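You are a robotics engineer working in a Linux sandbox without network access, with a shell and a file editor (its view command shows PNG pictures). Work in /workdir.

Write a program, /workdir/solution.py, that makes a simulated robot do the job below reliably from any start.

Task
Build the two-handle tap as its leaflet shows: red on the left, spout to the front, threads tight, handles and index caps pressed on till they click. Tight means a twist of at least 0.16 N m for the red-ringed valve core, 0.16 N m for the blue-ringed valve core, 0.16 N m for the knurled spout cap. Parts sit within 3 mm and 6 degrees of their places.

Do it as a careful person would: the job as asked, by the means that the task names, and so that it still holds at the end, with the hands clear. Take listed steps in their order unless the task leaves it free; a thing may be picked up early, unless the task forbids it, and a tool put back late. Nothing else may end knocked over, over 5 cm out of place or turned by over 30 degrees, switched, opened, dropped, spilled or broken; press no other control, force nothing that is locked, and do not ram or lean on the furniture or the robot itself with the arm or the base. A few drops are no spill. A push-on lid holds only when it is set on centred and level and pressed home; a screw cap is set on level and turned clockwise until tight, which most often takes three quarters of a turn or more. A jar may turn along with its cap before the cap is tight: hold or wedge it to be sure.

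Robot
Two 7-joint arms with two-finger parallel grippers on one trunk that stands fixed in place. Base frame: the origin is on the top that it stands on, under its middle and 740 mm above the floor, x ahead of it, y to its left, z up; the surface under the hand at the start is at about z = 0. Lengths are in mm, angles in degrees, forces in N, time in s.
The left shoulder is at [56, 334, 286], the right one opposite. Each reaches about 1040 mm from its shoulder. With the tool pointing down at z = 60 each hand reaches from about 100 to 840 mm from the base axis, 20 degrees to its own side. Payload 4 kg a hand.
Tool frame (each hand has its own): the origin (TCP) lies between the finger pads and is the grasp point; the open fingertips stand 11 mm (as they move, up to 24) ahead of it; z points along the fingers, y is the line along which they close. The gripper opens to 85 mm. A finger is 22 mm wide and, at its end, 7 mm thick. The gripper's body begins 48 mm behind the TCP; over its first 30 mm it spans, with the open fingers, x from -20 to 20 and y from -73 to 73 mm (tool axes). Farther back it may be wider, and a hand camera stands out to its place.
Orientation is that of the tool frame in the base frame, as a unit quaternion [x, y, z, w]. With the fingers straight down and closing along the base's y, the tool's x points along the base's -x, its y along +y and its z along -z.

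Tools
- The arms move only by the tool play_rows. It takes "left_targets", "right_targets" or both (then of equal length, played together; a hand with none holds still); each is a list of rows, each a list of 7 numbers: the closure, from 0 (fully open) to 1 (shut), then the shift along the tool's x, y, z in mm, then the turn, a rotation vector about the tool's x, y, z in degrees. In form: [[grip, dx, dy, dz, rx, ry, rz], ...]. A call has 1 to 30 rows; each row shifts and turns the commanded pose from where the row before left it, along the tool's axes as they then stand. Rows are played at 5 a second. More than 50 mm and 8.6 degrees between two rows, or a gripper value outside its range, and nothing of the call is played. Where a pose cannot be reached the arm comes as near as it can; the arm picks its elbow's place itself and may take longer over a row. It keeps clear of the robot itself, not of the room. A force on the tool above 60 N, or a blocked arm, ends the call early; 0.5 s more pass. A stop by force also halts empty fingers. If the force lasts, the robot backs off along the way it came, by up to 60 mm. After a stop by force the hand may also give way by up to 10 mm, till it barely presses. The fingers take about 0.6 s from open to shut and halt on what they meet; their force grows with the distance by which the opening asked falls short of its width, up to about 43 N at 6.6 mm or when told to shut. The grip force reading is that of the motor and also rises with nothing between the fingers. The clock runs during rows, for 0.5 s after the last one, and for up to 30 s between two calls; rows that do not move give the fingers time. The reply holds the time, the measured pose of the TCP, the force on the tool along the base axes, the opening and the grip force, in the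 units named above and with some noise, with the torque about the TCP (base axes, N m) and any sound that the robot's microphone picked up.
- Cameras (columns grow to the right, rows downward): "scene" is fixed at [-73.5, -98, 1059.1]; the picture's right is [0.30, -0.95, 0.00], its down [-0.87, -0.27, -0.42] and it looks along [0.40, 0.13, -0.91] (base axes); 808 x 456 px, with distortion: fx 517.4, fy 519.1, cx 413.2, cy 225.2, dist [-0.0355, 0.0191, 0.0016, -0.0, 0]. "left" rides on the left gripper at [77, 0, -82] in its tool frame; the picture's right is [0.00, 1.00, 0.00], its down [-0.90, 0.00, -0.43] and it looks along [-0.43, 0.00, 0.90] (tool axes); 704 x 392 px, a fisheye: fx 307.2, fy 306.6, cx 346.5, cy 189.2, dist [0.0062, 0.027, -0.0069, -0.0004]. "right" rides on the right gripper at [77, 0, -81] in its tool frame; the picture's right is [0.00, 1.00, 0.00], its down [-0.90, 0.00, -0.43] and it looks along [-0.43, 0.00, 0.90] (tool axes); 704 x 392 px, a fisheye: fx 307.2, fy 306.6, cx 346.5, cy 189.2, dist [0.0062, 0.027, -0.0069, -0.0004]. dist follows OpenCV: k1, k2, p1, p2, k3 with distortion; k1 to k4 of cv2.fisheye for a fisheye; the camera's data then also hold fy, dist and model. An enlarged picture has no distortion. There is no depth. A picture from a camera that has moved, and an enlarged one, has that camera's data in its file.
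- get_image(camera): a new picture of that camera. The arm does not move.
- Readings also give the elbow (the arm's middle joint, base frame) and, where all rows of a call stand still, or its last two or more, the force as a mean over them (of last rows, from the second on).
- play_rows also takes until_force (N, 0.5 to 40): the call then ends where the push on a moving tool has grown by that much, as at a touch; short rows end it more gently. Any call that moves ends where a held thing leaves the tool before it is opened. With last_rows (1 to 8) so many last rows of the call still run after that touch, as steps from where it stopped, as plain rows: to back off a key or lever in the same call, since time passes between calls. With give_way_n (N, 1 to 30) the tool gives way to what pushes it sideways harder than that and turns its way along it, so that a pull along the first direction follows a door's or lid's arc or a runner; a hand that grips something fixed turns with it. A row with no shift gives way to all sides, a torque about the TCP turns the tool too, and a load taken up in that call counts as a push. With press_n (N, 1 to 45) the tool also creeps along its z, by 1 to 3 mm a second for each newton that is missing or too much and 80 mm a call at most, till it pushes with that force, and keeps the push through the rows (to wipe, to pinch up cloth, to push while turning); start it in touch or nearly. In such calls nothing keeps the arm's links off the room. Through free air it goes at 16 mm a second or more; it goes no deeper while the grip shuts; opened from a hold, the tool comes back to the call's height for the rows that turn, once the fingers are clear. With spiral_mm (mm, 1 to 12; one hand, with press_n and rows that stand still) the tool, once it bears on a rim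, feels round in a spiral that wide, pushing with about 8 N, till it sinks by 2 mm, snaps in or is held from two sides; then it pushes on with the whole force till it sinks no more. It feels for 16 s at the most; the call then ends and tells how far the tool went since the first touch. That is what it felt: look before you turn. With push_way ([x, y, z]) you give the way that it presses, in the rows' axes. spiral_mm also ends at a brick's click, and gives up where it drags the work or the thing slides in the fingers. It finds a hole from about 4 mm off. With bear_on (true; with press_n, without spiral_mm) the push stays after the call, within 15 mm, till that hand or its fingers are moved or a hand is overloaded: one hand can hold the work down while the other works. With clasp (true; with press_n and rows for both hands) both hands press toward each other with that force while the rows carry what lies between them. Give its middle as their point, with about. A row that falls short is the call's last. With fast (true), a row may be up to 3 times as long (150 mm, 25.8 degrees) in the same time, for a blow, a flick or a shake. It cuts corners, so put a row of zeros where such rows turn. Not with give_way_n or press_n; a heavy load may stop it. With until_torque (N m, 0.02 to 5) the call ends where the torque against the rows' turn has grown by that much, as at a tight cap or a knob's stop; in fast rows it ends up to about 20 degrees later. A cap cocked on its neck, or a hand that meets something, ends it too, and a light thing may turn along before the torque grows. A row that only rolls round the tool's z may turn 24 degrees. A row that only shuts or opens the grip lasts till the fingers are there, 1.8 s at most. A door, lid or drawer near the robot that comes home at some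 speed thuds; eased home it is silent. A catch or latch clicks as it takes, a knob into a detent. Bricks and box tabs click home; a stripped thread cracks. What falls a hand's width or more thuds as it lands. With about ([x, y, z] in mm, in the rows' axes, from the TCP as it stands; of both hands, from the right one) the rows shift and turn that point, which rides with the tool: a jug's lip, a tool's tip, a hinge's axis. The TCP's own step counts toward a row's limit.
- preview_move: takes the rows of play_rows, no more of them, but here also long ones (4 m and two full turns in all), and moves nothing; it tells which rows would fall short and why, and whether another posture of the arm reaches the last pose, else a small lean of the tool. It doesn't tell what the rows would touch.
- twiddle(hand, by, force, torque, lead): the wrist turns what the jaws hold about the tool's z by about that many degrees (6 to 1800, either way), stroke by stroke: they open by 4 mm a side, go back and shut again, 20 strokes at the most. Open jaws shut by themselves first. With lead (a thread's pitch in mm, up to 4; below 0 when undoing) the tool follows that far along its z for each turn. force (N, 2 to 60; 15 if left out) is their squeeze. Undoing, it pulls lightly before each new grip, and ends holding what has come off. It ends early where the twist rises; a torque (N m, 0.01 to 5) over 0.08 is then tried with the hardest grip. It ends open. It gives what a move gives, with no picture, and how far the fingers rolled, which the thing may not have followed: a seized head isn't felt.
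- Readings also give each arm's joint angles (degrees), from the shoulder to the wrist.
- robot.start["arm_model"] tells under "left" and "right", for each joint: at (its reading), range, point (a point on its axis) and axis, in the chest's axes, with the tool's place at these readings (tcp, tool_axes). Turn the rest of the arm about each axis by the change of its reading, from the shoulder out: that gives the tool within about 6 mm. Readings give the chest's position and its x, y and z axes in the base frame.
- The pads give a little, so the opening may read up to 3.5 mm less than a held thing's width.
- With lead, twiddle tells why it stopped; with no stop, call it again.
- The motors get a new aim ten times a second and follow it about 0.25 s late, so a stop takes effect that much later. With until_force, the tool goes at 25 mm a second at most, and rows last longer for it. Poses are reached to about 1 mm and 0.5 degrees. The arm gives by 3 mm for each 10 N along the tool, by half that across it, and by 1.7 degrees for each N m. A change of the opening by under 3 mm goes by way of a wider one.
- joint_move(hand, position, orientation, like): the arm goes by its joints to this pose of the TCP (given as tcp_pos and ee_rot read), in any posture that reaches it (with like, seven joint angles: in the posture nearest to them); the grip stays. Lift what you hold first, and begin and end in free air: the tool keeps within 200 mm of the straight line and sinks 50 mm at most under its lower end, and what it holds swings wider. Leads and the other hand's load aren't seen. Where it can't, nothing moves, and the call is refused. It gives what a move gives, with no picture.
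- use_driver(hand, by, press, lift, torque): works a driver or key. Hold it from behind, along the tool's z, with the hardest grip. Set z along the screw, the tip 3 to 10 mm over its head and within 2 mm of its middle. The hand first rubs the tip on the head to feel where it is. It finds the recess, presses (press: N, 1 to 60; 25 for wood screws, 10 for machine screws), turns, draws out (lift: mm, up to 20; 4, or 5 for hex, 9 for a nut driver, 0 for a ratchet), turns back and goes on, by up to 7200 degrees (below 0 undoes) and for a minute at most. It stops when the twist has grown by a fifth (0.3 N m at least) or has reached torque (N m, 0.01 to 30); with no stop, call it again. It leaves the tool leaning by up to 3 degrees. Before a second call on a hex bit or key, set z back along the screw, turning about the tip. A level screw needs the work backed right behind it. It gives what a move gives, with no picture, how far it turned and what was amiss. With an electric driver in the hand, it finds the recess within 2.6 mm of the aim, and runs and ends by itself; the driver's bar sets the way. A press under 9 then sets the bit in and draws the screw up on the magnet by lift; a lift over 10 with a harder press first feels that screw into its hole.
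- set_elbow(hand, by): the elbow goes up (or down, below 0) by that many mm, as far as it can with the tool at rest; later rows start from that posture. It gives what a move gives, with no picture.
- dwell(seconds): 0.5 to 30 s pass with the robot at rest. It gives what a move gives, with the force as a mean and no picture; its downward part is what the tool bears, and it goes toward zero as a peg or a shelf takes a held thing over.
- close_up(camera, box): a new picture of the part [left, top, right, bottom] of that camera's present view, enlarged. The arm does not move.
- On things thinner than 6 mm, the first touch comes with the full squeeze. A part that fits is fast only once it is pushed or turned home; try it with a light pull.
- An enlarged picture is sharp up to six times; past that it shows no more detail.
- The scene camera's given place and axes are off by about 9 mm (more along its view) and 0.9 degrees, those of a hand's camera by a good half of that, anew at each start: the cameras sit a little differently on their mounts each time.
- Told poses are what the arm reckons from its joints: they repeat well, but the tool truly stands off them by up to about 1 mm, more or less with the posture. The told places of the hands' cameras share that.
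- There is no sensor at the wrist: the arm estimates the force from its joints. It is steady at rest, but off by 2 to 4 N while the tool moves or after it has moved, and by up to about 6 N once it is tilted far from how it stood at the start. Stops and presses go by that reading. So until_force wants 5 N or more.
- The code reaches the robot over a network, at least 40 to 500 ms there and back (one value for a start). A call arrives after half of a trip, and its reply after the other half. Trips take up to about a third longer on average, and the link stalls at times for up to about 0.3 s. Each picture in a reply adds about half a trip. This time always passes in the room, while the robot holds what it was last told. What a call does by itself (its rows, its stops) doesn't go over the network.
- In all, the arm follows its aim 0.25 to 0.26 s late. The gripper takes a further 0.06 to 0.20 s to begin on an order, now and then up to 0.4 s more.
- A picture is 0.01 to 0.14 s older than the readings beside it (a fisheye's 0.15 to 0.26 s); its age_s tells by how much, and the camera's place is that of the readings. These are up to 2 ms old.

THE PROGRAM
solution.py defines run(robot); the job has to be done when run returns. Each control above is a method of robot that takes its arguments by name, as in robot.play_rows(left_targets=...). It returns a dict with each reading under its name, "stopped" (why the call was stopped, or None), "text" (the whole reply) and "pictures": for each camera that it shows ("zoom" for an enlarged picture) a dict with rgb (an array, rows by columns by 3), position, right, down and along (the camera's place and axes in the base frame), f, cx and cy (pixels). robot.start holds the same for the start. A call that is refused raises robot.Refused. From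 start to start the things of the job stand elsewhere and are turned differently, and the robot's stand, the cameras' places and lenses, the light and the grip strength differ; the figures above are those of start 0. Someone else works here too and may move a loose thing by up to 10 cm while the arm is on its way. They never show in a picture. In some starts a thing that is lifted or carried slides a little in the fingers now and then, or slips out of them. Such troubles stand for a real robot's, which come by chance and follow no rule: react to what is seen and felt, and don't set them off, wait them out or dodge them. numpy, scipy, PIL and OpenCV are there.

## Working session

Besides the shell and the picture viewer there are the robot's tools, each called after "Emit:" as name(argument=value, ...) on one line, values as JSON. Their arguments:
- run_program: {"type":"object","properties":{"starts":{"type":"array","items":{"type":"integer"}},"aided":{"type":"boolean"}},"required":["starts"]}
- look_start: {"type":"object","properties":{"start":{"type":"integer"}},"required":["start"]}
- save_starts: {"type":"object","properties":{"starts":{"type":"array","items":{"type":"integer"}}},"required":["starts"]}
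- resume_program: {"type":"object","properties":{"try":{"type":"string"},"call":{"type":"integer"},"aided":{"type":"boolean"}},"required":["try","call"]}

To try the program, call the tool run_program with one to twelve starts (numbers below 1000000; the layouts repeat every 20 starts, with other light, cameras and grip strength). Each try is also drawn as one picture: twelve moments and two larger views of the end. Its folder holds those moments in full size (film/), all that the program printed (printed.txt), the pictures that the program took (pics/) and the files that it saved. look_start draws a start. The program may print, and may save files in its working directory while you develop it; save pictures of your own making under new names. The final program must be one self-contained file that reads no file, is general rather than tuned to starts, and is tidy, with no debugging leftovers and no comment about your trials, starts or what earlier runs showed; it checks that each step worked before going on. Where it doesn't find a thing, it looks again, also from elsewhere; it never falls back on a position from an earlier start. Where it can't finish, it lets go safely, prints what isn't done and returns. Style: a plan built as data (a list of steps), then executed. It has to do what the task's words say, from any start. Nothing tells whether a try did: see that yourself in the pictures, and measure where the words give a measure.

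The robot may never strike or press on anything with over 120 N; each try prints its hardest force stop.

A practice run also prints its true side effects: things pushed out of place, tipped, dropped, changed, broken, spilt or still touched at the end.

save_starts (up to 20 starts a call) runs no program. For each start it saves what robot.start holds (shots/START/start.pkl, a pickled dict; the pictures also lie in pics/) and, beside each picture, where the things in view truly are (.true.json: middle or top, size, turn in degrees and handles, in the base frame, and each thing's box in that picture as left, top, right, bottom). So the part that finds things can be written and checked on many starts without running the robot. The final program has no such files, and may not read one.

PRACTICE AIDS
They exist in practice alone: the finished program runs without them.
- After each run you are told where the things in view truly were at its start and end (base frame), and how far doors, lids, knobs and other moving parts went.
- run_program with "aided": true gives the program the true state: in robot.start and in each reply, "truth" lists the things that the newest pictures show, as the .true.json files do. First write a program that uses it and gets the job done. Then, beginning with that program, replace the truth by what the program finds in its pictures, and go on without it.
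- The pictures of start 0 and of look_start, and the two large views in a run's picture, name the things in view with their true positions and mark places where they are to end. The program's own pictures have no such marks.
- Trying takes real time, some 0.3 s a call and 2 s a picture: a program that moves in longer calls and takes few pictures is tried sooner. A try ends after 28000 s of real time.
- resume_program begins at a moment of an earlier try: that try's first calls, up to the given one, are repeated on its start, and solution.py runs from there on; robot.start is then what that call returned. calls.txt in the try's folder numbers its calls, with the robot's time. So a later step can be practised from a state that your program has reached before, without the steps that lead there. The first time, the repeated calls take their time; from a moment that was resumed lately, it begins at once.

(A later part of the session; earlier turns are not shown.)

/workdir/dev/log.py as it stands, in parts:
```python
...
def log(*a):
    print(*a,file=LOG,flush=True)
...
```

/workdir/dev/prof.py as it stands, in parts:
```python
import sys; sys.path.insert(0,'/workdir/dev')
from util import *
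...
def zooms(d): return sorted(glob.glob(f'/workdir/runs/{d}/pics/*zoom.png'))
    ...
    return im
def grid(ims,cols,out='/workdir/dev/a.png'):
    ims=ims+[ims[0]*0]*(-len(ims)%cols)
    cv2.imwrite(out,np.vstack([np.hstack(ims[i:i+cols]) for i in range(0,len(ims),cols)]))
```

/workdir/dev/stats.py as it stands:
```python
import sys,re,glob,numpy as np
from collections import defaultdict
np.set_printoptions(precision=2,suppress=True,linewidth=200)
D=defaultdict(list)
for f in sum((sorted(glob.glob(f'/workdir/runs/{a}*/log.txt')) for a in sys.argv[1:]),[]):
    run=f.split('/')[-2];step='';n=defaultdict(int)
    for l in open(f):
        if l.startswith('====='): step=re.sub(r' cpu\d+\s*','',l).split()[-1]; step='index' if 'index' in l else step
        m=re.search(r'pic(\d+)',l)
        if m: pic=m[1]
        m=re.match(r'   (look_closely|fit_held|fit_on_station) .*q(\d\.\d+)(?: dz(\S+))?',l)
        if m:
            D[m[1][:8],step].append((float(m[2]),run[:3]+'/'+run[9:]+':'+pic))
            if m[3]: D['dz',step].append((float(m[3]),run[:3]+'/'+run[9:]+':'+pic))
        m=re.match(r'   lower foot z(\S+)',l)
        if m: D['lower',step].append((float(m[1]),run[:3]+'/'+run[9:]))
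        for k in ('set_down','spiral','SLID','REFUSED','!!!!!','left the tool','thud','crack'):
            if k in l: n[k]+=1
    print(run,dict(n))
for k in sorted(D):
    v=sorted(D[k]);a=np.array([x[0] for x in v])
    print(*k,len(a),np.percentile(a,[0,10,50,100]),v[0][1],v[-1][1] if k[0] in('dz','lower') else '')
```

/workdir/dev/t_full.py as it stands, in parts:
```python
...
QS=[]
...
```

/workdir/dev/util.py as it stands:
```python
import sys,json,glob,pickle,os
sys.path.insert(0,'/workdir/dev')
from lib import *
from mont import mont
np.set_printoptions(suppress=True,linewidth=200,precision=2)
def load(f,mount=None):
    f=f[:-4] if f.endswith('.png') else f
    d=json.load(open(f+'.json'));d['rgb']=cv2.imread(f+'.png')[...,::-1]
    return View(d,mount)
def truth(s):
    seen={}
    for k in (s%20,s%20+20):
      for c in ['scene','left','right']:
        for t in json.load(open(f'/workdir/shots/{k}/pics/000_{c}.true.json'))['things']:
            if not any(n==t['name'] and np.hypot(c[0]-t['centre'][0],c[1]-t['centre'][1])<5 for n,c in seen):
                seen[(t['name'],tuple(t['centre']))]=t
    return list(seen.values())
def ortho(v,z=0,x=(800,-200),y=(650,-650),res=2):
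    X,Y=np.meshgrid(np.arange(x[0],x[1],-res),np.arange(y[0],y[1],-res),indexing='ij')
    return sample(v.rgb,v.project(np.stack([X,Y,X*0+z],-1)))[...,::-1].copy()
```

Emit:
run_program(starts=[39,45,41,43,47,49,53,54,55,56,57,58], aided=true)

```text
start 39: the program ran to its end; ended at 1936 s after 761 calls; force stops 0; side effects: none; picture: runs/020_start39/film.png
truly, at the start (base frame, mm): valve seat middle [58.0, 62.0, 7.0], turned 18.0 degrees; chrome shroud middle [169.0, 465.0, 22.0], turned 155.0 degrees; valve seat middle [300.0, -188.0, 7.0], turned 147.0 degrees; chrome shroud middle [5.0, -116.0, 22.0], turned -12.0 degrees; slide ring middle [308.0, 263.0, 10.0], turned -99.0 degrees; swivel spout middle [355.0, -259.0, 40.0], turned 0.0 degrees; red-ringed valve core middle [345.0, -15.0, 23.0], turned 52.0 degrees; red-ringed cross handle middle [281.0, 378.0, 12.0], turned -79.0 degrees; red index cap middle [208.0, 302.0, 8.0], turned 54.0 degrees; blue-ringed valve core middle [189.0, 18.0, 23.0], turned 65.0 degrees; blue-ringed cross handle middle [157.0, -199.0, 12.0], turned 76.0 degrees; blue index cap middle [267.0, -384.0, 8.0], turned 33.0 degrees; knurled spout cap middle [451.0, 249.0, 10.0], turned 72.0 degrees; two-handle tap leaflet middle [502.0, -17.0, 133.0], turned -87.0 degrees; ring rest middle [308.0, 263.0, 4.0], turned -99.0 degrees
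truly, at the end (base frame, mm): valve seat middle [255.0, 72.0, 51.0], turned -42.0 degrees; chrome shroud middle [255.0, -72.0, 66.0], turned 19.0 degrees; valve seat middle [255.0, -72.0, 51.0], turned 160.0 degrees; chrome shroud middle [255.0, 72.0, 66.0], turned 59.0 degrees; slide ring middle [255.0, 0.0, 55.0], turned -60.0 degrees; swivel spout middle [195.0, 0.0, 95.0], turned -90.0 degrees; red-ringed valve core middle [255.0, 72.0, 81.0], turned 78.0 degrees; red-ringed cross handle middle [255.0, 72.0, 102.0], turned -90.0 degrees; red index cap middle [255.0, 72.0, 117.0], turned 42.0 degrees; blue-ringed valve core middle [255.0, -72.0, 81.0], turned 56.0 degrees; blue-ringed cross handle middle [255.0, -72.0, 102.0], turned 90.0 degrees; blue index cap middle [255.0, -72.0, 117.0], turned 114.0 degrees; knurled spout cap middle [255.0, 0.0, 115.0], turned 72.0 degrees
press in the red index cap: the red index cap is not where it was
press in the red index cap: the red index cap is not where it was
press in the red index cap: the red index cap is not where it was
press in the red index cap: the red index cap is not where it was
press in the red index cap: the red index cap is not where it was
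press in the red index cap: the red index cap is not where it was
press in the red index cap: the red index cap is nowhere to be seen
The tap is built.

start 45: the program ran to its end; ended at 994 s after 334 calls; force stops 0; side effects: none; picture: runs/020_start45/film.png
truly, at the start (base frame, mm): valve seat middle [508.0, 336.0, 7.0], turned 144.0 degrees; chrome shroud middle [173.0, 99.0, 22.0], turned 107.0 degrees; valve seat middle [294.0, -136.0, 7.0], turned -137.0 degrees; chrome shroud middle [416.0, 183.0, 22.0], turned 130.0 degrees; slide ring middle [407.0, 296.0, 10.0], turned -111.0 degrees; swivel spout middle [393.0, -256.0, 40.0], turned 3.0 degrees; red-ringed valve core middle [318.0, 285.0, 23.0], turned -11.0 degrees; red-ringed cross handle middle [380.0, 402.0, 12.0], turned -117.0 degrees; red index cap middle [297.0, 398.0, 8.0], turned 95.0 degrees; blue-ringed valve core middle [7.0, -200.0, 23.0], turned -150.0 degrees; blue-ringed cross handle middle [219.0, -188.0, 12.0], turned 24.0 degrees; blue index cap middle [173.0, -277.0, 8.0], turned -57.0 degrees; knurled spout cap middle [464.0, 419.0, 10.0], turned 93.0 degrees; two-handle tap leaflet middle [574.0, 50.0, 133.0], turned -90.0 degrees; ring rest middle [407.0, 296.0, 4.0], turned -111.0 degrees
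truly, at the end (base frame, mm): valve seat middle [305.0, -22.0, 51.0], turned 89.0 degrees; chrome shroud middle [305.0, -22.0, 66.0], turned 118.0 degrees; valve seat middle [305.0, 122.0, 51.0], turned -125.0 degrees; chrome shroud middle [305.0, 123.0, 66.0], turned 115.0 degrees; slide ring middle [305.0, 50.0, 55.0], turned -150.0 degrees; swivel spout middle [245.0, 49.0, 95.0], turned -89.0 degrees; red-ringed valve core middle [305.0, 122.0, 81.0], turned -50.0 degrees; red-ringed cross handle middle [305.0, 122.0, 102.0], turned -90.0 degrees; red index cap middle [305.0, 122.0, 118.0], turned 83.0 degrees; blue-ringed cross handle middle [305.0, -22.0, 102.0], turned 90.0 degrees; blue index cap middle [305.0, -22.0, 117.0], turned -32.0 degrees; knurled spout cap middle [305.0, 50.0, 115.0], turned 32.0 degrees
The tap is built.

start 41: the program ran to its end; ended at 1065 s after 356 calls; force stops 0; side effects: none; picture: runs/020_start41/film.png
truly, at the start (base frame, mm): valve seat middle [220.0, -28.0, 7.0], turned 11.0 degrees; chrome shroud middle [374.0, 386.0, 22.0], turned 176.0 degrees; valve seat middle [247.0, 22.0, 7.0], turned -112.0 degrees; chrome shroud middle [275.0, -169.0, 22.0], turned 129.0 degrees; slide ring middle [346.0, 231.0, 10.0], turned -91.0 degrees; swivel spout middle [469.0, -127.0, 40.0], turned -9.0 degrees; red-ringed valve core middle [302.0, 167.0, 23.0], turned -63.0 degrees; red-ringed cross handle middle [246.0, 241.0, 12.0], turned -113.0 degrees; red index cap middle [218.0, 331.0, 8.0], turned -117.0 degrees; blue-ringed valve core middle [116.0, -253.0, 23.0], turned 6.0 degrees; blue-ringed cross handle middle [320.0, -269.0, 12.0], turned 89.0 degrees; blue index cap middle [402.0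, -303.0, 8.0], turned -114.0 degrees; knurled spout cap middle [452.0, 288.0, 10.0], turned 7.0 degrees; two-handle tap leaflet middle [618.0, 41.0, 133.0], turned -90.0 degrees; ring rest middle [346.0, 231.0, 4.0], turned -91.0 degrees
truly, at the end (base frame, mm): valve seat middle [355.0, -73.0, 51.0], turned -16.0 degrees; chrome shroud middle [355.0, -72.0, 66.0], turned 45.0 degrees; valve seat middle [355.0, 72.0, 51.0], turned -126.0 degrees; chrome shroud middle [356.0, 72.0, 66.0], turned 176.0 degrees; slide ring middle [355.0, 0.0, 55.0], turned -34.0 degrees; swivel spout middle [295.0, 0.0, 95.0], turned -90.0 degrees; red-ringed valve core middle [355.0, 72.0, 81.0], turned -88.0 degrees; red-ringed cross handle middle [355.0, 72.0, 102.0], turned 180.0 degrees; red index cap middle [355.0, 72.0, 117.0], turned -162.0 degrees; blue-ringed valve core middle [355.0, -72.0, 81.0], turned 23.0 degrees; blue-ringed cross handle middle [355.0, -72.0, 102.0], turned 90.0 degrees; blue index cap middle [355.0, -72.0, 117.0], turned -77.0 degrees; knurled spout cap middle [355.0, 0.0, 115.0], turned -38.0 degrees
screw in the red core: the red-ringed valve core is not where it was
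The tap is built.

start 43: the program ran to its end; ended at 1074 s after 359 calls; force stops 0; side effects: none; picture: runs/020_start43/film.png
truly, at the start (base frame, mm): valve seat middle [276.0, 136.0, 7.0], turned 125.0 degrees; chrome shroud middle [361.0, 258.0, 22.0], turned 109.0 degrees; valve seat middle [129.0, -120.0, 7.0], turned 147.0 degrees; chrome shroud middle [351.0, 34.0, 22.0], turned 85.0 degrees; slide ring middle [258.0, 213.0, 10.0], turned -94.0 degrees; swivel spout middle [364.0, -303.0, 40.0], turned 11.0 degrees; red-ringed valve core middle [161.0, 91.0, 23.0], turned 6.0 degrees; red-ringed cross handle middle [154.0, 221.0, 12.0], turned -59.0 degrees; red index cap middle [305.0, 336.0, 8.0], turned 85.0 degrees; blue-ringed valve core middle [474.0, -320.0, 23.0], turned 56.0 degrees; blue-ringed cross handle middle [221.0, -303.0, 12.0], turned 23.0 degrees; blue index cap middle [287.0, -435.0, 8.0], turned 79.0 degrees; knurled spout cap middle [444.0, 267.0, 10.0], turned -133.0 degrees; two-handle tap leaflet middle [524.0, -50.0, 133.0], turned -90.0 degrees; ring rest middle [258.0, 213.0, 4.0], turned -94.0 degrees
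truly, at the end (base frame, mm): valve seat middle [255.0, 22.0, 51.0], turned 118.0 degrees; chrome shroud middle [255.0, -121.0, 66.0], turned 49.0 degrees; valve seat middle [255.0, -122.0, 51.0], turned 152.0 degrees; chrome shroud middle [255.0, 22.0, 66.0], turned 108.0 degrees; slide ring middle [255.0, -50.0, 55.0], turned -111.0 degrees; swivel spout middle [195.0, -50.0, 95.0], turned -90.0 degrees; red-ringed valve core middle [255.0, 22.0, 81.0], turned 20.0 degrees; red-ringed cross handle middle [255.0, 22.0, 102.0], turned 0.0 degrees; red index cap middle [255.0, 22.0, 117.0], turned 80.0 degrees; blue-ringed valve core middle [255.0, -122.0, 81.0], turned 115.0 degrees; blue-ringed cross handle middle [255.0, -122.0, 102.0], turned 0.0 degrees; blue index cap middle [255.0, -122.0, 117.0], turned 158.0 degrees; knurled spout cap middle [255.0, -50.0, 115.0], turned 167.0 degrees
press in the blue index cap: the blue index cap has shifted between the fingers
The tap is built.

start 47: the program ran to its end; ended at 930 s after 303 calls; force stops 0; side effects: none; picture: runs/020_start47/film.png
truly, at the start (base frame, mm): valve seat middle [270.0, 110.0, 7.0], turned -59.0 degrees; chrome shroud middle [526.0, 242.0, 22.0], turned -80.0 degrees; valve seat middle [190.0, -47.0, 7.0], turned -119.0 degrees; chrome shroud middle [459.0, -170.0, 22.0], turned -170.0 degrees; slide ring middle [444.0, 55.0, 10.0], turned -110.0 degrees; swivel spout middle [501.0, -382.0, 40.0], turned -18.0 degrees; red-ringed valve core middle [265.0, -139.0, 23.0], turned -92.0 degrees; red-ringed cross handle middle [280.0, 175.0, 12.0], turned 101.0 degrees; red index cap middle [350.0, 121.0, 8.0], turned 60.0 degrees; blue-ringed valve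 core middle [460.0, -235.0, 23.0], turned -1.0 degrees; blue-ringed cross handle middle [377.0, -317.0, 12.0], turned -23.0 degrees; blue index cap middle [327.0, -424.0, 8.0], turned -111.0 degrees; knurled spout cap middle [446.0, 190.0, 10.0], turned -18.0 degrees; two-handle tap leaflet middle [619.0, -41.0, 133.0], turned -91.0 degrees; ring rest middle [444.0, 55.0, 4.0], turned -110.0 degrees
truly, at the end (base frame, mm): valve seat middle [356.0, -28.0, 51.0], turned -58.0 degrees; chrome shroud middle [355.0, -172.0, 66.0], turned -50.0 degrees; valve seat middle [356.0, -172.0, 51.0], turned -87.0 degrees; chrome shroud middle [355.0, -27.0, 66.0], turned -147.0 degrees; slide ring middle [356.0, -100.0, 55.0], turned -101.0 degrees; swivel spout middle [295.0, -100.0, 95.0], turned -90.0 degrees; red-ringed valve core middle [355.0, -28.0, 81.0], turned -76.0 degrees; red-ringed cross handle middle [355.0, -28.0, 102.0], turned 90.0 degrees; red index cap middle [355.0, -28.0, 117.0], turned 51.0 degrees; blue-ringed valve core middle [355.0, -172.0, 81.0], turned 11.0 degrees; blue-ringed cross handle middle [355.0, -172.0, 102.0], turned 0.0 degrees; blue index cap middle [355.0, -172.0, 117.0], turned -67.0 degrees; knurled spout cap middle [355.0, -100.0, 115.0], turned -42.0 degrees
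The tap is built.

start 49: the program ran to its end; ended at 1491 s after 542 calls; force stops 0; side effects: none; picture: runs/020_start49/film.png
truly, at the start (base frame, mm): valve seat middle [212.0, 51.0, 7.0], turned -112.0 degrees; chrome shroud middle [226.0, -164.0, 22.0], turned -23.0 degrees; valve seat middle [247.0, -229.0, 7.0], turned -34.0 degrees; chrome shroud middle [171.0, -320.0, 22.0], turned 136.0 degrees; slide ring middle [429.0, 76.0, 10.0], turned -83.0 degrees; swivel spout middle [446.0, -387.0, 40.0], turned 0.0 degrees; red-ringed valve core middle [53.0, 200.0, 23.0], turned -134.0 degrees; red-ringed cross handle middle [429.0, 214.0, 12.0], turned -89.0 degrees; red index cap middle [265.0, 216.0, 8.0], turned -149.0 degrees; blue-ringed valve core middle [259.0, -63.0, 23.0], turned -102.0 degrees; blue-ringed cross handle middle [346.0, -387.0, 12.0], turned -87.0 degrees; blue index cap middle [351.0, -465.0, 8.0], turned -87.0 degrees; knurled spout cap middle [329.0, 278.0, 10.0], turned -94.0 degrees; ring rest middle [429.0, 76.0, 4.0], turned -83.0 degrees; two-handle tap leaflet middle [596.0, -112.0, 133.0], turned -90.0 degrees
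truly, at the end (base frame, mm): valve seat middle [355.0, -28.0, 51.0], turned -157.0 degrees; chrome shroud middle [355.0, -28.0, 66.0], turned -11.0 degrees; valve seat middle [355.0, -171.0, 51.0], turned -46.0 degrees; chrome shroud middle [355.0, -171.0, 66.0], turned 69.0 degrees; slide ring middle [355.0, -100.0, 55.0], turned -148.0 degrees; swivel spout middle [295.0, -100.0, 95.0], turned -90.0 degrees; red-ringed valve core middle [355.0, -28.0, 81.0], turned -69.0 degrees; red-ringed cross handle middle [355.0, -28.0, 102.0], turned -90.0 degrees; red index cap middle [355.0, -28.0, 117.0], turned -168.0 degrees; blue-ringed valve core middle [355.0, -172.0, 81.0], turned -130.0 degrees; blue-ringed cross handle middle [355.0, -172.0, 102.0], turned 0.0 degrees; blue index cap middle [355.0, -172.0, 118.0], turned -22.0 degrees; knurled spout cap middle [355.0, -100.0, 115.0], turned -138.0 degrees
screw in the red core: the left hand did not arrive: stopped (left hand): the held thing left the tool; the commanded pose is now 
press on the red handle: the left hand did not arrive: stopped (left hand): the held thing left the tool; the commanded pose is no
press on the red handle: the red-ringed cross handle is not where it was
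press on the red handle: the red-ringed cross handle is not rightly between the fingers
press on the blue handle: the right hand did not arrive: stopped in row 6 (right hand): the held thing left the tool; the commande
press on the blue handle: the right hand did not arrive: stopped (right hand): the held thing left the tool; the commanded pose is
The tap is built.

start 53: the program ran to its end; ended at 1424 s after 501 calls; force stops 0; side effects: none; picture: runs/020_start53/film.png
truly, at the start (base frame, mm): valve seat middle [249.0, -110.0, 7.0], turned 117.0 degrees; chrome shroud middle [427.0, 270.0, 22.0], turned -68.0 degrees; valve seat middle [240.0, -448.0, 7.0], turned -18.0 degrees; chrome shroud middle [162.0, -206.0, 22.0], turned -158.0 degrees; slide ring middle [402.0, 172.0, 10.0], turned -82.0 degrees; swivel spout middle [467.0, -400.0, 40.0], turned -14.0 degrees; red-ringed valve core middle [203.0, -36.0, 23.0], turned -32.0 degrees; red-ringed cross handle middle [301.0, 156.0, 12.0], turned -108.0 degrees; red index cap middle [175.0, 241.0, 8.0], turned 39.0 degrees; blue-ringed valve core middle [398.0, -269.0, 23.0], turned 34.0 degrees; blue-ringed cross handle middle [347.0, -467.0, 12.0], turned -21.0 degrees; blue index cap middle [253.0, -510.0, 8.0], turned 104.0 degrees; knurled spout cap middle [518.0, 191.0, 10.0], turned -19.0 degrees; two-handle tap leaflet middle [625.0, -115.0, 133.0], turned -92.0 degrees; ring rest middle [402.0, 172.0, 4.0], turned -82.0 degrees
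truly, at the end (base frame, mm): valve seat middle [355.0, -28.0, 51.0], turned 89.0 degrees; chrome shroud middle [356.0, -172.0, 66.0], turned -113.0 degrees; valve seat middle [356.0, -172.0, 51.0], turned 52.0 degrees; chrome shroud middle [355.0, -28.0, 66.0], turned -134.0 degrees; slide ring middle [355.0, -100.0, 55.0], turned -80.0 degrees; swivel spout middle [295.0, -100.0, 95.0], turned -90.0 degrees; red-ringed valve core middle [355.0, -28.0, 81.0], turned -38.0 degrees; red-ringed cross handle middle [355.0, -28.0, 102.0], turned -90.0 degrees; red index cap middle [355.0, -28.0, 117.0], turned 25.0 degrees; blue-ringed valve core middle [355.0, -172.0, 81.0], turned 47.0 degrees; blue-ringed cross handle middle [355.0, -172.0, 102.0], turned 90.0 degrees; blue index cap middle [355.0, -172.0, 117.0], turned -173.0 degrees; knurled spout cap middle [355.0, -100.0, 115.0], turned -62.0 degrees
put a seat into the right cup: the valve seat is not where it was
screw in the red core: the red-ringed valve core does not go onto its place
screw in the blue core: the blue-ringed valve core is not rightly between the fingers
put on the left shroud: the left hand did not arrive: stopped in row 6 (left hand): the held thing left the tool; the commanded po
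The tap is built.

start 54: the program ran to its end; ended at 1240 s after 443 calls; force stops 0; side effects: none; picture: runs/020_start54/film.png
truly, at the start (base frame, mm): valve seat middle [539.0, 409.0, 7.0], turned -131.0 degrees; chrome shroud middle [270.0, 131.0, 22.0], turned -10.0 degrees; valve seat middle [371.0, -134.0, 7.0], turned 144.0 degrees; chrome shroud middle [225.0, -39.0, 22.0], turned 167.0 degrees; slide ring middle [422.0, 220.0, 10.0], turned -87.0 degrees; swivel spout middle [512.0, -265.0, 40.0], turned -154.0 degrees; red-ringed valve core middle [448.0, 14.0, 23.0], turned -111.0 degrees; red-ringed cross handle middle [377.0, 349.0, 12.0], turned -59.0 degrees; red index cap middle [159.0, 344.0, 8.0], turned -152.0 degrees; blue-ringed valve core middle [448.0, -137.0, 23.0], turned 117.0 degrees; blue-ringed cross handle middle [341.0, -222.0, 12.0], turned -119.0 degrees; blue index cap middle [310.0, -289.0, 8.0], turned -79.0 degrees; knurled spout cap middle [576.0, 321.0, 10.0], turned -78.0 degrees; ring rest middle [422.0, 220.0, 4.0], turned -87.0 degrees; two-handle tap leaflet middle [616.0, 57.0, 133.0], turned -90.0 degrees
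truly, at the end (base frame, mm): valve seat middle [355.0, -22.0, 51.0], turned 166.0 degrees; chrome shroud middle [356.0, 122.0, 66.0], turned -10.0 degrees; valve seat middle [355.0, 122.0, 51.0], turned 154.0 degrees; chrome shroud middle [356.0, -22.0, 66.0], turned -148.0 degrees; slide ring middle [355.0, 50.0, 55.0], turned -90.0 degrees; swivel spout middle [295.0, 51.0, 95.0], turned -91.0 degrees; red-ringed valve core middle [355.0, 122.0, 81.0], turned -110.0 degrees; red-ringed cross handle middle [355.0, 122.0, 102.0], turned -90.0 degrees; red index cap middle [355.0, 122.0, 117.0], turned 107.0 degrees; blue-ringed valve core middle [355.0, -22.0, 81.0], turned 135.0 degrees; blue-ringed cross handle middle [355.0, -22.0, 102.0], turned 180.0 degrees; blue index cap middle [355.0, -22.0, 117.0], turned -65.0 degrees; knurled spout cap middle [355.0, 50.0, 115.0], turned -63.0 degrees
press on the blue handle: the right hand did not arrive: stopped (right hand): the held thing left the tool; the commanded pose is
press on the blue handle: the blue-ringed cross handle is not where it was
press on the blue handle: the blue-ringed cross handle is not where it was
The tap is built.

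start 55: the program ran to its end; ended at 1186 s after 399 calls; force stops 0; side effects: none; picture: runs/020_start55/film.png
truly, at the start (base frame, mm): valve seat middle [137.0, 157.0, 7.0], turned 25.0 degrees; chrome shroud middle [194.0, 67.0, 22.0], turned -123.0 degrees; valve seat middle [235.0, -143.0, 7.0], turned -18.0 degrees; chrome shroud middle [226.0, -327.0, 22.0], turned 36.0 degrees; slide ring middle [445.0, 247.0, 10.0], turned -67.0 degrees; swivel spout middle [436.0, -189.0, 40.0], turned -5.0 degrees; red-ringed valve core middle [236.0, 381.0, 23.0], turned -104.0 degrees; red-ringed cross handle middle [393.0, 340.0, 12.0], turned -155.0 degrees; red index cap middle [305.0, 224.0, 8.0], turned 171.0 degrees; blue-ringed valve core middle [505.0, -318.0, 23.0], turned -8.0 degrees; blue-ringed cross handle middle [320.0, -293.0, 12.0], turned 7.0 degrees; blue index cap middle [175.0, -265.0, 8.0], turned 78.0 degrees; knurled spout cap middle [371.0, 232.0, 10.0], turned 54.0 degrees; two-handle tap leaflet middle [603.0, 15.0, 133.0], turned -88.0 degrees; ring rest middle [445.0, 247.0, 4.0], turned -67.0 degrees
truly, at the end (base frame, mm): valve seat middle [355.0, 72.0, 51.0], turned 8.0 degrees; chrome shroud middle [356.0, 72.0, 66.0], turned -130.0 degrees; valve seat middle [355.0, -72.0, 51.0], turned -25.0 degrees; chrome shroud middle [355.0, -72.0, 66.0], turned -26.0 degrees; slide ring middle [355.0, 0.0, 55.0], turned -135.0 degrees; swivel spout middle [295.0, 0.0, 95.0], turned -90.0 degrees; red-ringed valve core middle [355.0, 72.0, 81.0], turned -165.0 degrees; red-ringed cross handle middle [355.0, 72.0, 102.0], turned -180.0 degrees; red index cap middle [355.0, 72.0, 117.0], turned 158.0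 degrees; blue-ringed valve core middle [355.0, -72.0, 81.0], turned 26.0 degrees; blue-ringed cross handle middle [355.0, -72.0, 102.0], turned 0.0 degrees; blue index cap middle [355.0, -72.0, 117.0], turned 99.0 degrees; knurled spout cap middle [355.0, 0.0, 115.0], turned 27.0 degrees
screw in the blue core: the blue-ringed valve core is not rightly between the fingers
screw in the blue core: the right hand did not arrive: stopped (right hand): the held thing left the tool; the commanded pose is n
The tap is built.

start 56: the program ran to its end; ended at 1014 s after 330 calls; force stops 0; side effects: none; picture: runs/020_start56/film.png
truly, at the start (base frame, mm): valve seat middle [239.0, 106.0, 7.0], turned 38.0 degrees; chrome shroud middle [219.0, -56.0, 22.0], turned 155.0 degrees; valve seat middle [201.0, -298.0, 7.0], turned -50.0 degrees; chrome shroud middle [144.0, 54.0, 22.0], turned 75.0 degrees; slide ring middle [437.0, 212.0, 10.0], turned -92.0 degrees; swivel spout middle [434.0, -189.0, 40.0], turned -5.0 degrees; red-ringed valve core middle [191.0, 305.0, 23.0], turned -116.0 degrees; red-ringed cross handle middle [288.0, 223.0, 12.0], turned -64.0 degrees; red index cap middle [256.0, 306.0, 8.0], turned -90.0 degrees; blue-ringed valve core middle [335.0, -398.0, 23.0], turned -15.0 degrees; blue-ringed cross handle middle [292.0, -179.0, 12.0], turned -38.0 degrees; blue index cap middle [386.0, -313.0, 8.0], turned -17.0 degrees; knurled spout cap middle [423.0, 295.0, 10.0], turned -43.0 degrees; two-handle tap leaflet middle [596.0, -18.0, 133.0], turned -91.0 degrees; ring rest middle [437.0, 212.0, 4.0], turned -92.0 degrees
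truly, at the end (base frame, mm): valve seat middle [355.0, 73.0, 51.0], turned 19.0 degrees; chrome shroud middle [355.0, 73.0, 66.0], turned 170.0 degrees; chrome shroud middle [355.0, -72.0, 66.0], turned 54.0 degrees; slide ring middle [355.0, 0.0, 55.0], turned 180.0 degrees; swivel spout middle [295.0, 0.0, 95.0], turned -90.0 degrees; red-ringed valve core middle [355.0, 72.0, 81.0], turned -148.0 degrees; red-ringed cross handle middle [355.0, 72.0, 102.0], turned -90.0 degrees; red index cap middle [355.0, 72.0, 117.0], turned -111.0 degrees; blue-ringed valve core middle [355.0, -72.0, 81.0], turned 50.0 degrees; blue-ringed cross handle middle [355.0, -72.0, 102.0], turned 0.0 degrees; blue index cap middle [355.0, -72.0, 117.0], turned 22.0 degrees; knurled spout cap middle [355.0, 0.0, 115.0], turned -88.0 degrees
The tap is built.

start 57: the program ran to its end; ended at 1401 s after 486 calls; force stops 0; side effects: none; picture: runs/020_start57/film.png
truly, at the start (base frame, mm): valve seat middle [247.0, 86.0, 7.0], turned -80.0 degrees; chrome shroud middle [455.0, -2.0, 22.0], turned 65.0 degrees; valve seat middle [242.0, -338.0, 7.0], turned 174.0 degrees; chrome shroud middle [263.0, -210.0, 22.0], turned 170.0 degrees; slide ring middle [427.0, 139.0, 10.0], turned -69.0 degrees; swivel spout middle [474.0, -355.0, 40.0], turned -4.0 degrees; red-ringed valve core middle [575.0, 263.0, 23.0], turned 87.0 degrees; red-ringed cross handle middle [340.0, 212.0, 12.0], turned -72.0 degrees; red index cap middle [327.0, 290.0, 8.0], turned 160.0 degrees; blue-ringed valve core middle [228.0, -84.0, 23.0], turned -98.0 degrees; blue-ringed cross handle middle [349.0, -300.0, 12.0], turned -16.0 degrees; blue index cap middle [281.0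, -379.0, 8.0], turned -97.0 degrees; knurled spout cap middle [461.0, 219.0, 10.0], turned -177.0 degrees; two-handle tap leaflet middle [615.0, -79.0, 133.0], turned -91.0 degrees; ring rest middle [427.0, 139.0, 4.0], turned -69.0 degrees
truly, at the end (base frame, mm): valve seat middle [355.0, -28.0, 51.0], turned -91.0 degrees; chrome shroud middle [355.0, -27.0, 66.0], turned 54.0 degrees; valve seat middle [355.0, -172.0, 51.0], turned -161.0 degrees; chrome shroud middle [355.0, -172.0, 66.0], turned 140.0 degrees; slide ring middle [355.0, -100.0, 55.0], turned -124.0 degrees; swivel spout middle [295.0, -100.0, 95.0], turned -90.0 degrees; red-ringed valve core middle [355.0, -28.0, 81.0], turned 51.0 degrees; red-ringed cross handle middle [355.0, -28.0, 102.0], turned -91.0 degrees; red index cap middle [358.0, 198.0, 8.0], turned -77.0 degrees; blue-ringed valve core middle [355.0, -172.0, 81.0], turned -76.0 degrees; blue-ringed cross handle middle [355.0, -172.0, 102.0], turned 0.0 degrees; blue index cap middle [281.0, -379.0, 8.0], turned -97.0 degrees; knurled spout cap middle [355.0, -100.0, 115.0], turned 138.0 degrees
put a seat into the left cup: the valve seat is not where it was
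press in the red index cap: the left hand did not arrive: stopped (left hand): the held thing left the tool; the commanded pose is
press in the red index cap: the red index cap does not go onto its place
press in the red index cap: the red index cap does not go onto its place
press in the red index cap: the red index cap does not go onto its place
press in the red index cap: the red index cap does not go onto its place
press in the red index cap: the red index cap does not go onto its place
press in the red index cap: the red index cap does not go onto its place
press in the red index cap: the red index cap does not go onto its place
press in the red index cap: the red index cap is not rightly between the fingers
Not done: press in the red index cap; press in the blue index cap; see that the spout is still to the front

start 58: the program ran to its end; ended at 1191 s after 393 calls; force stops 0; side effects: none; picture: runs/020_start58/film.png
truly, at the start (base frame, mm): valve seat middle [400.0, 259.0, 7.0], turned -36.0 degrees; chrome shroud middle [154.0, -2.0, 22.0], turned -156.0 degrees; valve seat middle [190.0, -274.0, 7.0], turned 133.0 degrees; chrome shroud middle [63.0, -137.0, 22.0], turned -84.0 degrees; slide ring middle [360.0, 95.0, 10.0], turned -84.0 degrees; swivel spout middle [355.0, -359.0, 40.0], turned 0.0 degrees; red-ringed valve core middle [498.0, 263.0, 23.0], turned -26.0 degrees; red-ringed cross handle middle [266.0, 188.0, 12.0], turned -91.0 degrees; red index cap middle [128.0, 255.0, 8.0], turned 100.0 degrees; blue-ringed valve core middle [348.0, -248.0, 23.0], turned 24.0 degrees; blue-ringed cross handle middle [233.0, -398.0, 12.0], turned 14.0 degrees; blue index cap middle [257.0, -484.0, 8.0], turned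 -85.0 degrees; knurled spout cap middle [244.0, 80.0, 10.0], turned -75.0 degrees; ring rest middle [360.0, 95.0, 4.0], turned -84.0 degrees; two-handle tap leaflet middle [511.0, -166.0, 133.0], turned -85.0 degrees
truly, at the end (base frame, mm): valve seat middle [255.0, -172.0, 51.0], turned -92.0 degrees; chrome shroud middle [255.0, -27.0, 66.0], turned -168.0 degrees; valve seat middle [255.0, -28.0, 51.0], turned 146.0 degrees; chrome shroud middle [255.0, -173.0, 66.0], turned -69.0 degrees; slide ring middle [255.0, -100.0, 55.0], turned -106.0 degrees; swivel spout middle [195.0, -100.0, 95.0], turned -89.0 degrees; red-ringed valve core middle [255.0, -28.0, 81.0], turned -80.0 degrees; red-ringed cross handle middle [255.0, -28.0, 102.0], turned -90.0 degrees; red index cap middle [255.0, -28.0, 117.0], turned 70.0 degrees; blue-ringed valve core middle [255.0, -172.0, 81.0], turned 50.0 degrees; blue-ringed cross handle middle [255.0, -172.0, 102.0], turned 90.0 degrees; blue index cap middle [255.0, -172.0, 117.0], turned 6.0 degrees; knurled spout cap middle [255.0, -100.0, 115.0], turned -86.0 degrees
put on the left shroud: the chrome shroud is not where it was
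press in the blue index cap: the blue index cap has shifted between the fingers
The tap is built.
```

```bash
cd /workdir; cp -r src old/src_v2; python dev/stats.py 020 | cut -c1-130; awk '/===== press in the red index/,/===== press in the blue/' runs/020_start57/log.txt | grep -v "^  #" | cut -c1-130 | head -32
```

```text
020_start39 {'set_down': 5, '!!!!!': 8}
020_start41 {'!!!!!': 2, 'set_down': 2, 'SLID': 3}
020_start43 {'set_down': 3, '!!!!!': 2}
020_start45 {'SLID': 7, 'spiral': 1, 'set_down': 2, '!!!!!': 1}
020_start47 {'SLID': 1, '!!!!!': 1}
020_start49 {'left the tool': 10, 'thud': 3, 'set_down': 4, '!!!!!': 7, 'REFUSED': 2, 'SLID': 6}
020_start53 {'!!!!!': 5, 'set_down': 5, 'SLID': 2, 'spiral': 1, 'thud': 1, 'REFUSED': 1, 'left the tool': 2}
020_start54 {'left the tool': 2, 'thud': 1, '!!!!!': 4, 'set_down': 3, 'REFUSED': 1}
020_start55 {'set_down': 5, 'thud': 1, '!!!!!': 3, 'left the tool': 3, 'SLID': 2}
020_start56 {'set_down': 2, 'SLID': 1, '!!!!!': 1}
020_start57 {'!!!!!': 11, 'spiral': 8, 'SLID': 13, 'left the tool': 2, 'thud': 1, 'set_down': 7}
020_start58 {'set_down': 4, '!!!!!': 3, 'SLID': 2}
dz cap 12 [-0.7 -0.3  0.1  0.5] 020/58:70 020/56:60
dz core 36 [-4.9  -3.25  0.   10.7 ] 020/55:38 020/55:36
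dz cup 30 [-2.1  -1.31 -0.   19.8 ] 020/58:28 020/53:24
dz front 24 [-2.2  -1.58 -0.3   2.6 ] 020/54:124 020/47:71
dz handle 48 [-3.7  -2.73 -0.15 15.9 ] 020/49:114 020/49:131
dz index 46 [-4.4 -3.4 -1.3  2.3] 020/39:156 020/39:246
dz ring 12 [-2.8  -2.59 -1.2   0.9 ] 020/58:61 020/57:59
dz shroud 31 [-0.8 -0.3  0.3  4.7] 020/41:53 020/53:93
dz spout 12 [-0.8  -0.59 -0.2   0.9 ] 020/49:72 020/47:49
fit_held cap 12 [0.67 0.68 0.74 0.8 ] 020/39:59 
fit_held core 36 [0.   0.71 0.82 0.97] 020/55:35 
fit_held cup 28 [0.85 0.88 0.93 0.96] 020/55:20 
fit_held handle 31 [0.68 0.83 0.9  0.93] 020/45:57 
fit_held index 49 [0.56 0.59 0.73 0.86] 020/57:101 
fit_held ring 12 [0.79 0.83 0.85 0.92] 020/39:50 
fit_held shroud 26 [0.69 0.77 0.81 0.88] 020/39:43 
fit_held spout 12 [0.51 0.76 0.8  0.88] 020/49:71 
fit_on_s cap 12 [0.63 0.65 0.68 0.78] 020/58:70 
fit_on_s core 36 [0.13 0.25 0.72 0.83] 020/55:38 
fit_on_s cup 30 [0.4  0.48 0.86 0.93] 020/53:24 
fit_on_s front 24 [0.46 0.56 0.63 0.73] 020/54:124 
fit_on_s handle 48 [0.15 0.18 0.45 0.73] 020/49:95 
fit_on_s index 46 [0.3  0.34 0.47 0.79] 020/39:158 
fit_on_s ring 12 [0.56 0.57 0.61 0.7 ] 020/47:45 
fit_on_s shroud 31 [0.18 0.23 0.67 0.78] 020/58:40 
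fit_on_s spout 12 [0.6  0.62 0.68 0.71] 020/39:55 
look_clo cap 24 [0.65 0.7  0.78 0.9 ] 020/55:78 
look_clo core 73 [0.53 0.71 0.81 0.9 ] 020/55:53 
look_clo cup 58 [0.84 0.92 0.94 0.97] 020/58:19 
look_clo handle 74 [0.46 0.71 0.78 0.84] 020/49:91 
look_clo index 90 [0.57 0.61 0.8  0.94] 020/57:103 
look_clo ring 24 [0.84 0.87 0.89 0.93] 020/39:48 
look_clo shroud 55 [0.57 0.72 0.79 0.88] 020/39:42 
look_clo spout 24 [0.54 0.56 0.63 0.74] 020/45:47 
lower cap 12 [109.9  110.01 110.25 110.6 ] 020/53 020/57
lower core 24 [62.  62.1 62.4 63.7] 020/41 020/47
lower cup 24 [65.4  65.43 66.   66.7 ] 020/41 020/56
lower handle 24 [89.6  89.76 90.6  91.9 ] 020/43 020/45
lower index 22 [106.5  109.53 110.2  111.4 ] 020/43 020/47
lower ring 12 [54.1  54.31 55.05 55.6 ] 020/58 020/56
lower shroud 24 [42.   43.56 44.   44.2 ] 020/45 020/57
lower spout 12 [56.3 56.4 56.6 57.5] 020/41 020/49
===== press in the red index cap cpu88
   choose_grasp left [326.7,290.6,31.5] yaw-8 pitch-0 sw0 cost-16 gap38 pinch[0,0,19.5] cpu0.1
   look_closely red index cap [326.5,290.7,0] yaw6 tilt0 s0.98 q0.81 cpu0.3
   choose_grasp left [326.5,290.7,31.5] yaw-6 pitch-0 sw0 cost-18 gap38 pinch[0,0,19.5] cpu0.1
   look_closely red index cap [326.7,291.1,0] yaw-8 tilt0 s0.98 q0.82 cpu0.2
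   HELD red index cap [ 1.2 -0.  23.3] tilt -0 exp [-0.  -0.  23.5]
!!!!! Trouble while trying to press in the red index cap: the left hand did not arrive: stopped (left hand): the held thing left t
   MOVED red index cap -> [341.0, 253.0, 8.0] yaw -77.0 tilt 180
   fit_on_station red index cap [355.2,-27.5,104.7] yaw-0 tilt0.0 q0.43 dz-3.3 cpu0.3
   has_its_tint FALSE cpu0.0
   fit_on_station red index cap [355.3,-27.1,105.2] yaw-0 tilt0.0 q0.41 dz-2.8 cpu0.3
   fit_on_station red index cap [355.2,-26.6,104.2] yaw-0 tilt0.0 q0.37 dz-3.8 cpu0.3
   take_stock blue index cap [281.4,-378.3,0] yaw-12 tilt0 s1.04; red index cap [340.5,253.5,0] yaw10 tilt0 s0.94 cpu2.3
   choose_grasp left [340.5,253.5,31.5] yaw-14 pitch-0 sw0 cost-16 gap38 pinch[0,0,19.5] cpu0.2
   look_closely red index cap [341.5,252.5,0] yaw8 tilt0 s0.94 q0.58 cpu0.3
   choose_grasp left [341.5,252.5,31.5] yaw-16 pitch-0 sw0 cost-18 gap38 pinch[0,0,19.5] cpu0.1
   look_closely red index cap [341.5,253.2,0] yaw-2 tilt0 s0.94 q0.57 cpu0.2
   HELD red index cap [-0.6 -0.1 23.5] tilt 180 exp [-0.2 -0.  23.9]
   fit_held d[1.6,0,-2.7] lean1.2 q0.60 cpu0.3
   SLID red index cap [-0.6  0.7 23.7] tilt 172 exp [ 1.6  0.  21.2]
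   ! lower the red index cap does not go onto its place
!!!!! Trouble while trying to press in the red index cap: the red index cap does not go onto its place
   fit_held d[0.5,0,-0.2] lean2.0 q0.59 cpu0.2
   SLID red index cap [-0.9  0.3 22.9] tilt 177 exp [ 1.8  0.  21. ]
   MOVED red index cap -> [374.0, 260.0, 8.0] yaw -82.0 tilt 180
   set_down red index cap [376.3,259.8,0] yaw4 tilt0 s1.00 cpu0.4
   choose_grasp left [376.3,259.8,31.5] yaw-20 pitch-0 sw0 cost-18 gap38 pinch[0,0,19.5] cpu0.1
   look_closely red index cap [374.4,260.0,0] yaw-6 tilt0 s1.00 q0.71 cpu0.3
   choose_grasp left [374.4,260.0,31.5] yaw-18 pitch-0 sw0 cost-18 gap38 pinch[0,0,19.5] cpu0.1
   look_closely red index cap [374.9,260.2,0] yaw-16 tilt0 s1.00 q0.62 cpu0.2
   HELD red index cap [-0.5  0.2 23.3] tilt 180 exp [ 0.3 -0.  23.5]
   fit_held d[1.5,0,-2.4] lean1.1 q0.58 cpu0.2
```

```bash
cd /workdir && cat > dev/seg.sh <<'E'
#!/bin/bash
# seg.sh run 'step words' [n] : condensed log of a step
awk -v p="$2" '/^=====/{on=index($0,p)} on' /workdir/runs/$1/log.txt | awk '/ cu . > pic/{pic=$NF} !/^  #/{print $0, ($1~/look_|fit_|QS/?pic:"")} /^  #.*(stopped|heard|spiral)/{print}' | grep -v "has_its_tint\|^   ! " | sed 's/ cpu[0-9.]*//; s/Trouble while trying to [^:]*://; s/-ringed//; s/^ *//; s/cross //; s/valve //' | cut -c1-${4:-135} | head -${3:-50}
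E
chmod +x dev/seg.sh; dev/seg.sh 020_start39 "red index" 200 | grep -v fit_on_st | head -50
```

```text
===== press in the red index cap 
choose_grasp left [213.5,305.2,27.4] yaw25 pitch25 sw0 cost55 gap38 pinch[0,0,16.9] 
look_closely red index cap [207.7,303.2,0] yaw4 tilt0 s0.95 q0.88 pic72
choose_grasp left [214.3,305.9,27.4] yaw22 pitch25 sw0 cost55 gap38 pinch[0,0,16.9] 
QS [0.63, 0.62] pic73
!!!!!  the red index cap is not where it was 
take_stock blue index cap [266.7,-382.7,0] yaw-9 tilt0 s1.08 
fit_fallen [208.1,302.1,0] yaw5 tilt0.0 q0.73 pic87
choose_grasp left [214.7,304.9,27.4] yaw23 pitch25 sw0 cost55 gap38 pinch[0,0,16.9] 
look_closely red index cap [208.3,302.1,0] yaw10 tilt0 s0.73 q0.87 pic88
choose_grasp left [215.0,304.8,27.4] yaw22 pitch25 sw0 cost55 gap38 pinch[0,0,16.9] 
QS [0.61, 0.59] pic89
!!!!!  the red index cap is not where it was 
take_stock blue index cap [267.1,-382.3,0] yaw-10 tilt0 s1.06 
fit_fallen [207.4,301.7,0] yaw6 tilt0.0 q0.50 pic103
fit_fallen [239.8,64.2,54.0] yaw-172 tilt90.0 q0.38 pic106
fit_fallen [238.3,94.1,61.0] yaw180 tilt180.0 q0.36 pic109
take_stock blue index cap [266.3,-383.8,0] yaw-11 tilt0 s1.10 
fit_fallen [208.2,301.9,0] yaw5 tilt0.0 q0.73 pic120
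choose_grasp left [214.8,304.7,27.4] yaw23 pitch25 sw0 cost55 gap38 pinch[0,0,16.9] 
look_closely red index cap [208.3,302.1,0] yaw4 tilt0 s0.73 q0.87 pic121
choose_grasp left [215.0,304.7,27.4] yaw22 pitch25 sw0 cost55 gap38 pinch[0,0,16.9] 
QS [0.61, 0.62] pic122
!!!!!  the red index cap is not where it was 
take_stock blue index cap [266.9,-382.8,0] yaw-10 tilt0 s1.05 
fit_fallen [205.5,302.0,17.0] yaw179 tilt180.0 q0.45 pic136
fit_fallen [219.4,73.0,54.0] yaw-7 tilt90.0 q0.45 pic139
fit_fallen [244.3,95.2,54.0] yaw-74 tilt90.0 q0.36 pic142
take_stock blue index cap [266.4,-383.2,0] yaw-10 tilt0 s1.12 
fit_fallen [208.1,302.0,0] yaw4 tilt0.0 q0.84 pic153
choose_grasp left [214.7,304.7,27.4] yaw22 pitch25 sw0 cost55 gap38 pinch[0,0,16.9] 
look_closely red index cap [207.9,302.3,0] yaw4 tilt0 s0.84 q0.87 pic154
choose_grasp left [214.6,305.0,27.4] yaw22 pitch25 sw0 cost55 gap38 pinch[0,0,16.9] 
QS [0.62, 0.61] pic155
!!!!!  the red index cap is not where it was 
take_stock blue index cap [267.1,-382.7,0] yaw-9 tilt0 s1.05 
fit_fallen [208.1,302.0,0] yaw4 tilt0.0 q0.82 pic169
choose_grasp left [214.7,304.7,27.4] yaw22 pitch25 sw0 cost55 gap38 pinch[0,0,16.9] 
look_closely red index cap [208.0,301.9,0] yaw-0 tilt0 s0.82 q0.90 pic170
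choose_grasp left [214.6,304.8,27.4] yaw24 pitch25 sw0 cost55 gap38 pinch[0,0,16.9] 
QS [0.63, 0.61] pic171
!!!!!  the red index cap is not where it was 
take_stock blue index cap [267.0,-382.4,0] yaw-9 tilt0 s1.05 
fit_fallen [207.5,301.8,0] yaw7 tilt0.0 q0.47 pic185
fit_fallen [218.1,66.0,54.0] yaw-0 tilt90.0 q0.45 pic188
fit_fallen [247.2,91.2,49.7] yaw-82 tilt60.0 q0.36 pic191
take_stock blue index cap [265.9,-383.1,0] yaw-10 tilt0 s1.09 
fit_fallen [208.0,301.9,0] yaw3 tilt0.0 q0.70 pic202
choose_grasp left [214.7,304.5,27.4] yaw21 pitch25 sw0 cost55 gap38 pinch[0,0,16.9] 
look_closely red index cap [208.0,302.0,0] yaw-1 tilt0 s0.70 q0.90 pic203
```

```bash
cd /workdir && cat dev/prof.py | head -40; cat > dev/pics.py <<'E'
import sys; sys.path.insert(0,'/workdir/dev')
from prof import *
# pics.py width run:i run:i ...
w=int(sys.argv[1]);I=[]
for a in sys.argv[2:]:
    r,ii=a.split(':');r=r.replace('/','_start')
    for i in ii.split(','):
        im=cv2.resize(cv2.imread(zooms(r)[int(i)]),(w,w),interpolation=cv2.INTER_AREA);cv2.putText(im,r[9:]+':'+i,(3,12),0,0.4,(0,0,0));I.append(im)
c=min(len(I),1300//w);I+=[0*I[0]]*(-len(I)%c)
cv2.imwrite('/workdir/dev/a.png',np.vstack([np.hstack(I[k:k+c]) for k in range(0,len(I),c)]))
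E
python dev/pics.py 320 020/39:72,73 020/57:93,94
```

```text
import sys; sys.path.insert(0,'/workdir/dev')
from util import *
from scipy.optimize import minimize
def zooms(d): return sorted(glob.glob(f'/workdir/runs/{d}/pics/*zoom.png'))
def calib(d,first):
    P=[load(f).picture for f in zooms(d)[first:first+5]]
    for p in P: p['rgb']=np.ascontiguousarray(p['rgb'])
    V=[load(f) for f in zooms(d)[:4]]
    b=max(map(spot_board,V),key=lambda x:x[0])[1];m=np.zeros(6)
    for n,reach in ((1,30),(5,22),(5,3)): m,b,w=solve_mount(P[:n],m,b,reach)
    return m,b,w
def energy(v):
    im=cv2.GaussianBlur(v.rgb.astype(np.float32),(0,0),1.0)
    gx,gy=(cv2.Sobel(im,-1,d,1-d,scale=.125) for d in(1,0))
    def E(foot,r,z,a=np.arange(0,360,3)):
        r=np.atleast_1d(r)[:,None,None];z=np.atleast_1d(z)[:,None,None]
        p=v.project(foot+r*heading(a)+z*UP);t=unit(v.project(foot+r*heading(a+.5)+z*UP)-p)
        X,Y=sample(gx,p),sample(gy,p)
        n=((X*t[...,1:]-Y*t[...,:1])**2).sum(-1);tt=((X*t[...,:1]+Y*t[...,1:])**2).sum(-1)
        return (np.sqrt(np.sqrt(n))-np.sqrt(np.sqrt(tt))).mean(-1)
    return E
def profile(v,foot,r,z,n=7):
    E=energy(v)
    best=max(((E(foot+[dx,dy,0],[rr],[z])[0],dx,dy,rr) for dx in np.arange(-3,3.1,.4) for dy in np.arange(-3,3.1,.4) for rr in r+np.arange(-.9,1,.3)))
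    o=minimize(lambda q:-E(foot+[q[0],q[1],0],[q[2]],[z])[0],best[1:],method='Nelder-Mead',options=dict(initial_simplex=np.array(best[1:])+np.vstack([np.zeros(3),.2*np.eye(3)]))).x
    foot=foot+[o[0],o[1],0]
    R,Z=np.meshgrid(np.arange(2,24,.1),np.arange(-1,z+2,.25))
    S=np.concatenate([E(foot,a,b) for a,b in zip(R,Z)]).reshape(R.shape)
    pk=np.argwhere(S==ndimage.maximum_filter(S,7));pk=sorted(pk,key=lambda k:-S[tuple(k)])[:n]
    return foot,[(round(float(R[tuple(k)]),1),round(float(Z[tuple(k)]),2),round(float(S[tuple(k)]),1)) for k in pk]
def overlay(v,shape,foot,axis=UP,hidden=None,size=440,rad=None):
    k=size/2/((rad or shape.radius*1.3+shape.height*.3)*v.scale(foot+axis*shape.height/2))
    c=v.project(foot+axis*shape.height/2)
    M=np.array([[k,0,size/2-k*c[0]],[0,k,size/2-k*c[1]]])
    im=cv2.warpAffine(v.rgb[...,::-1],M,(size,size),flags=cv2.INTER_CUBIC)
    for p in rim_points(v,shape,foot,axis,hidden,60)[2]: cv2.circle(im,tuple(np.round((M@[*p,1])*4).astype(int)),4,(0,255,0),-1,cv2.LINE_AA,2)
    return im
def grid(ims,cols,out='/workdir/dev/a.png'):
    ims=ims+[ims[0]*0]*(-len(ims)%cols)
    cv2.imwrite(out,np.vstack([np.hstack(ims[i:i+cols]) for i in range(0,len(ims),cols)]))
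```

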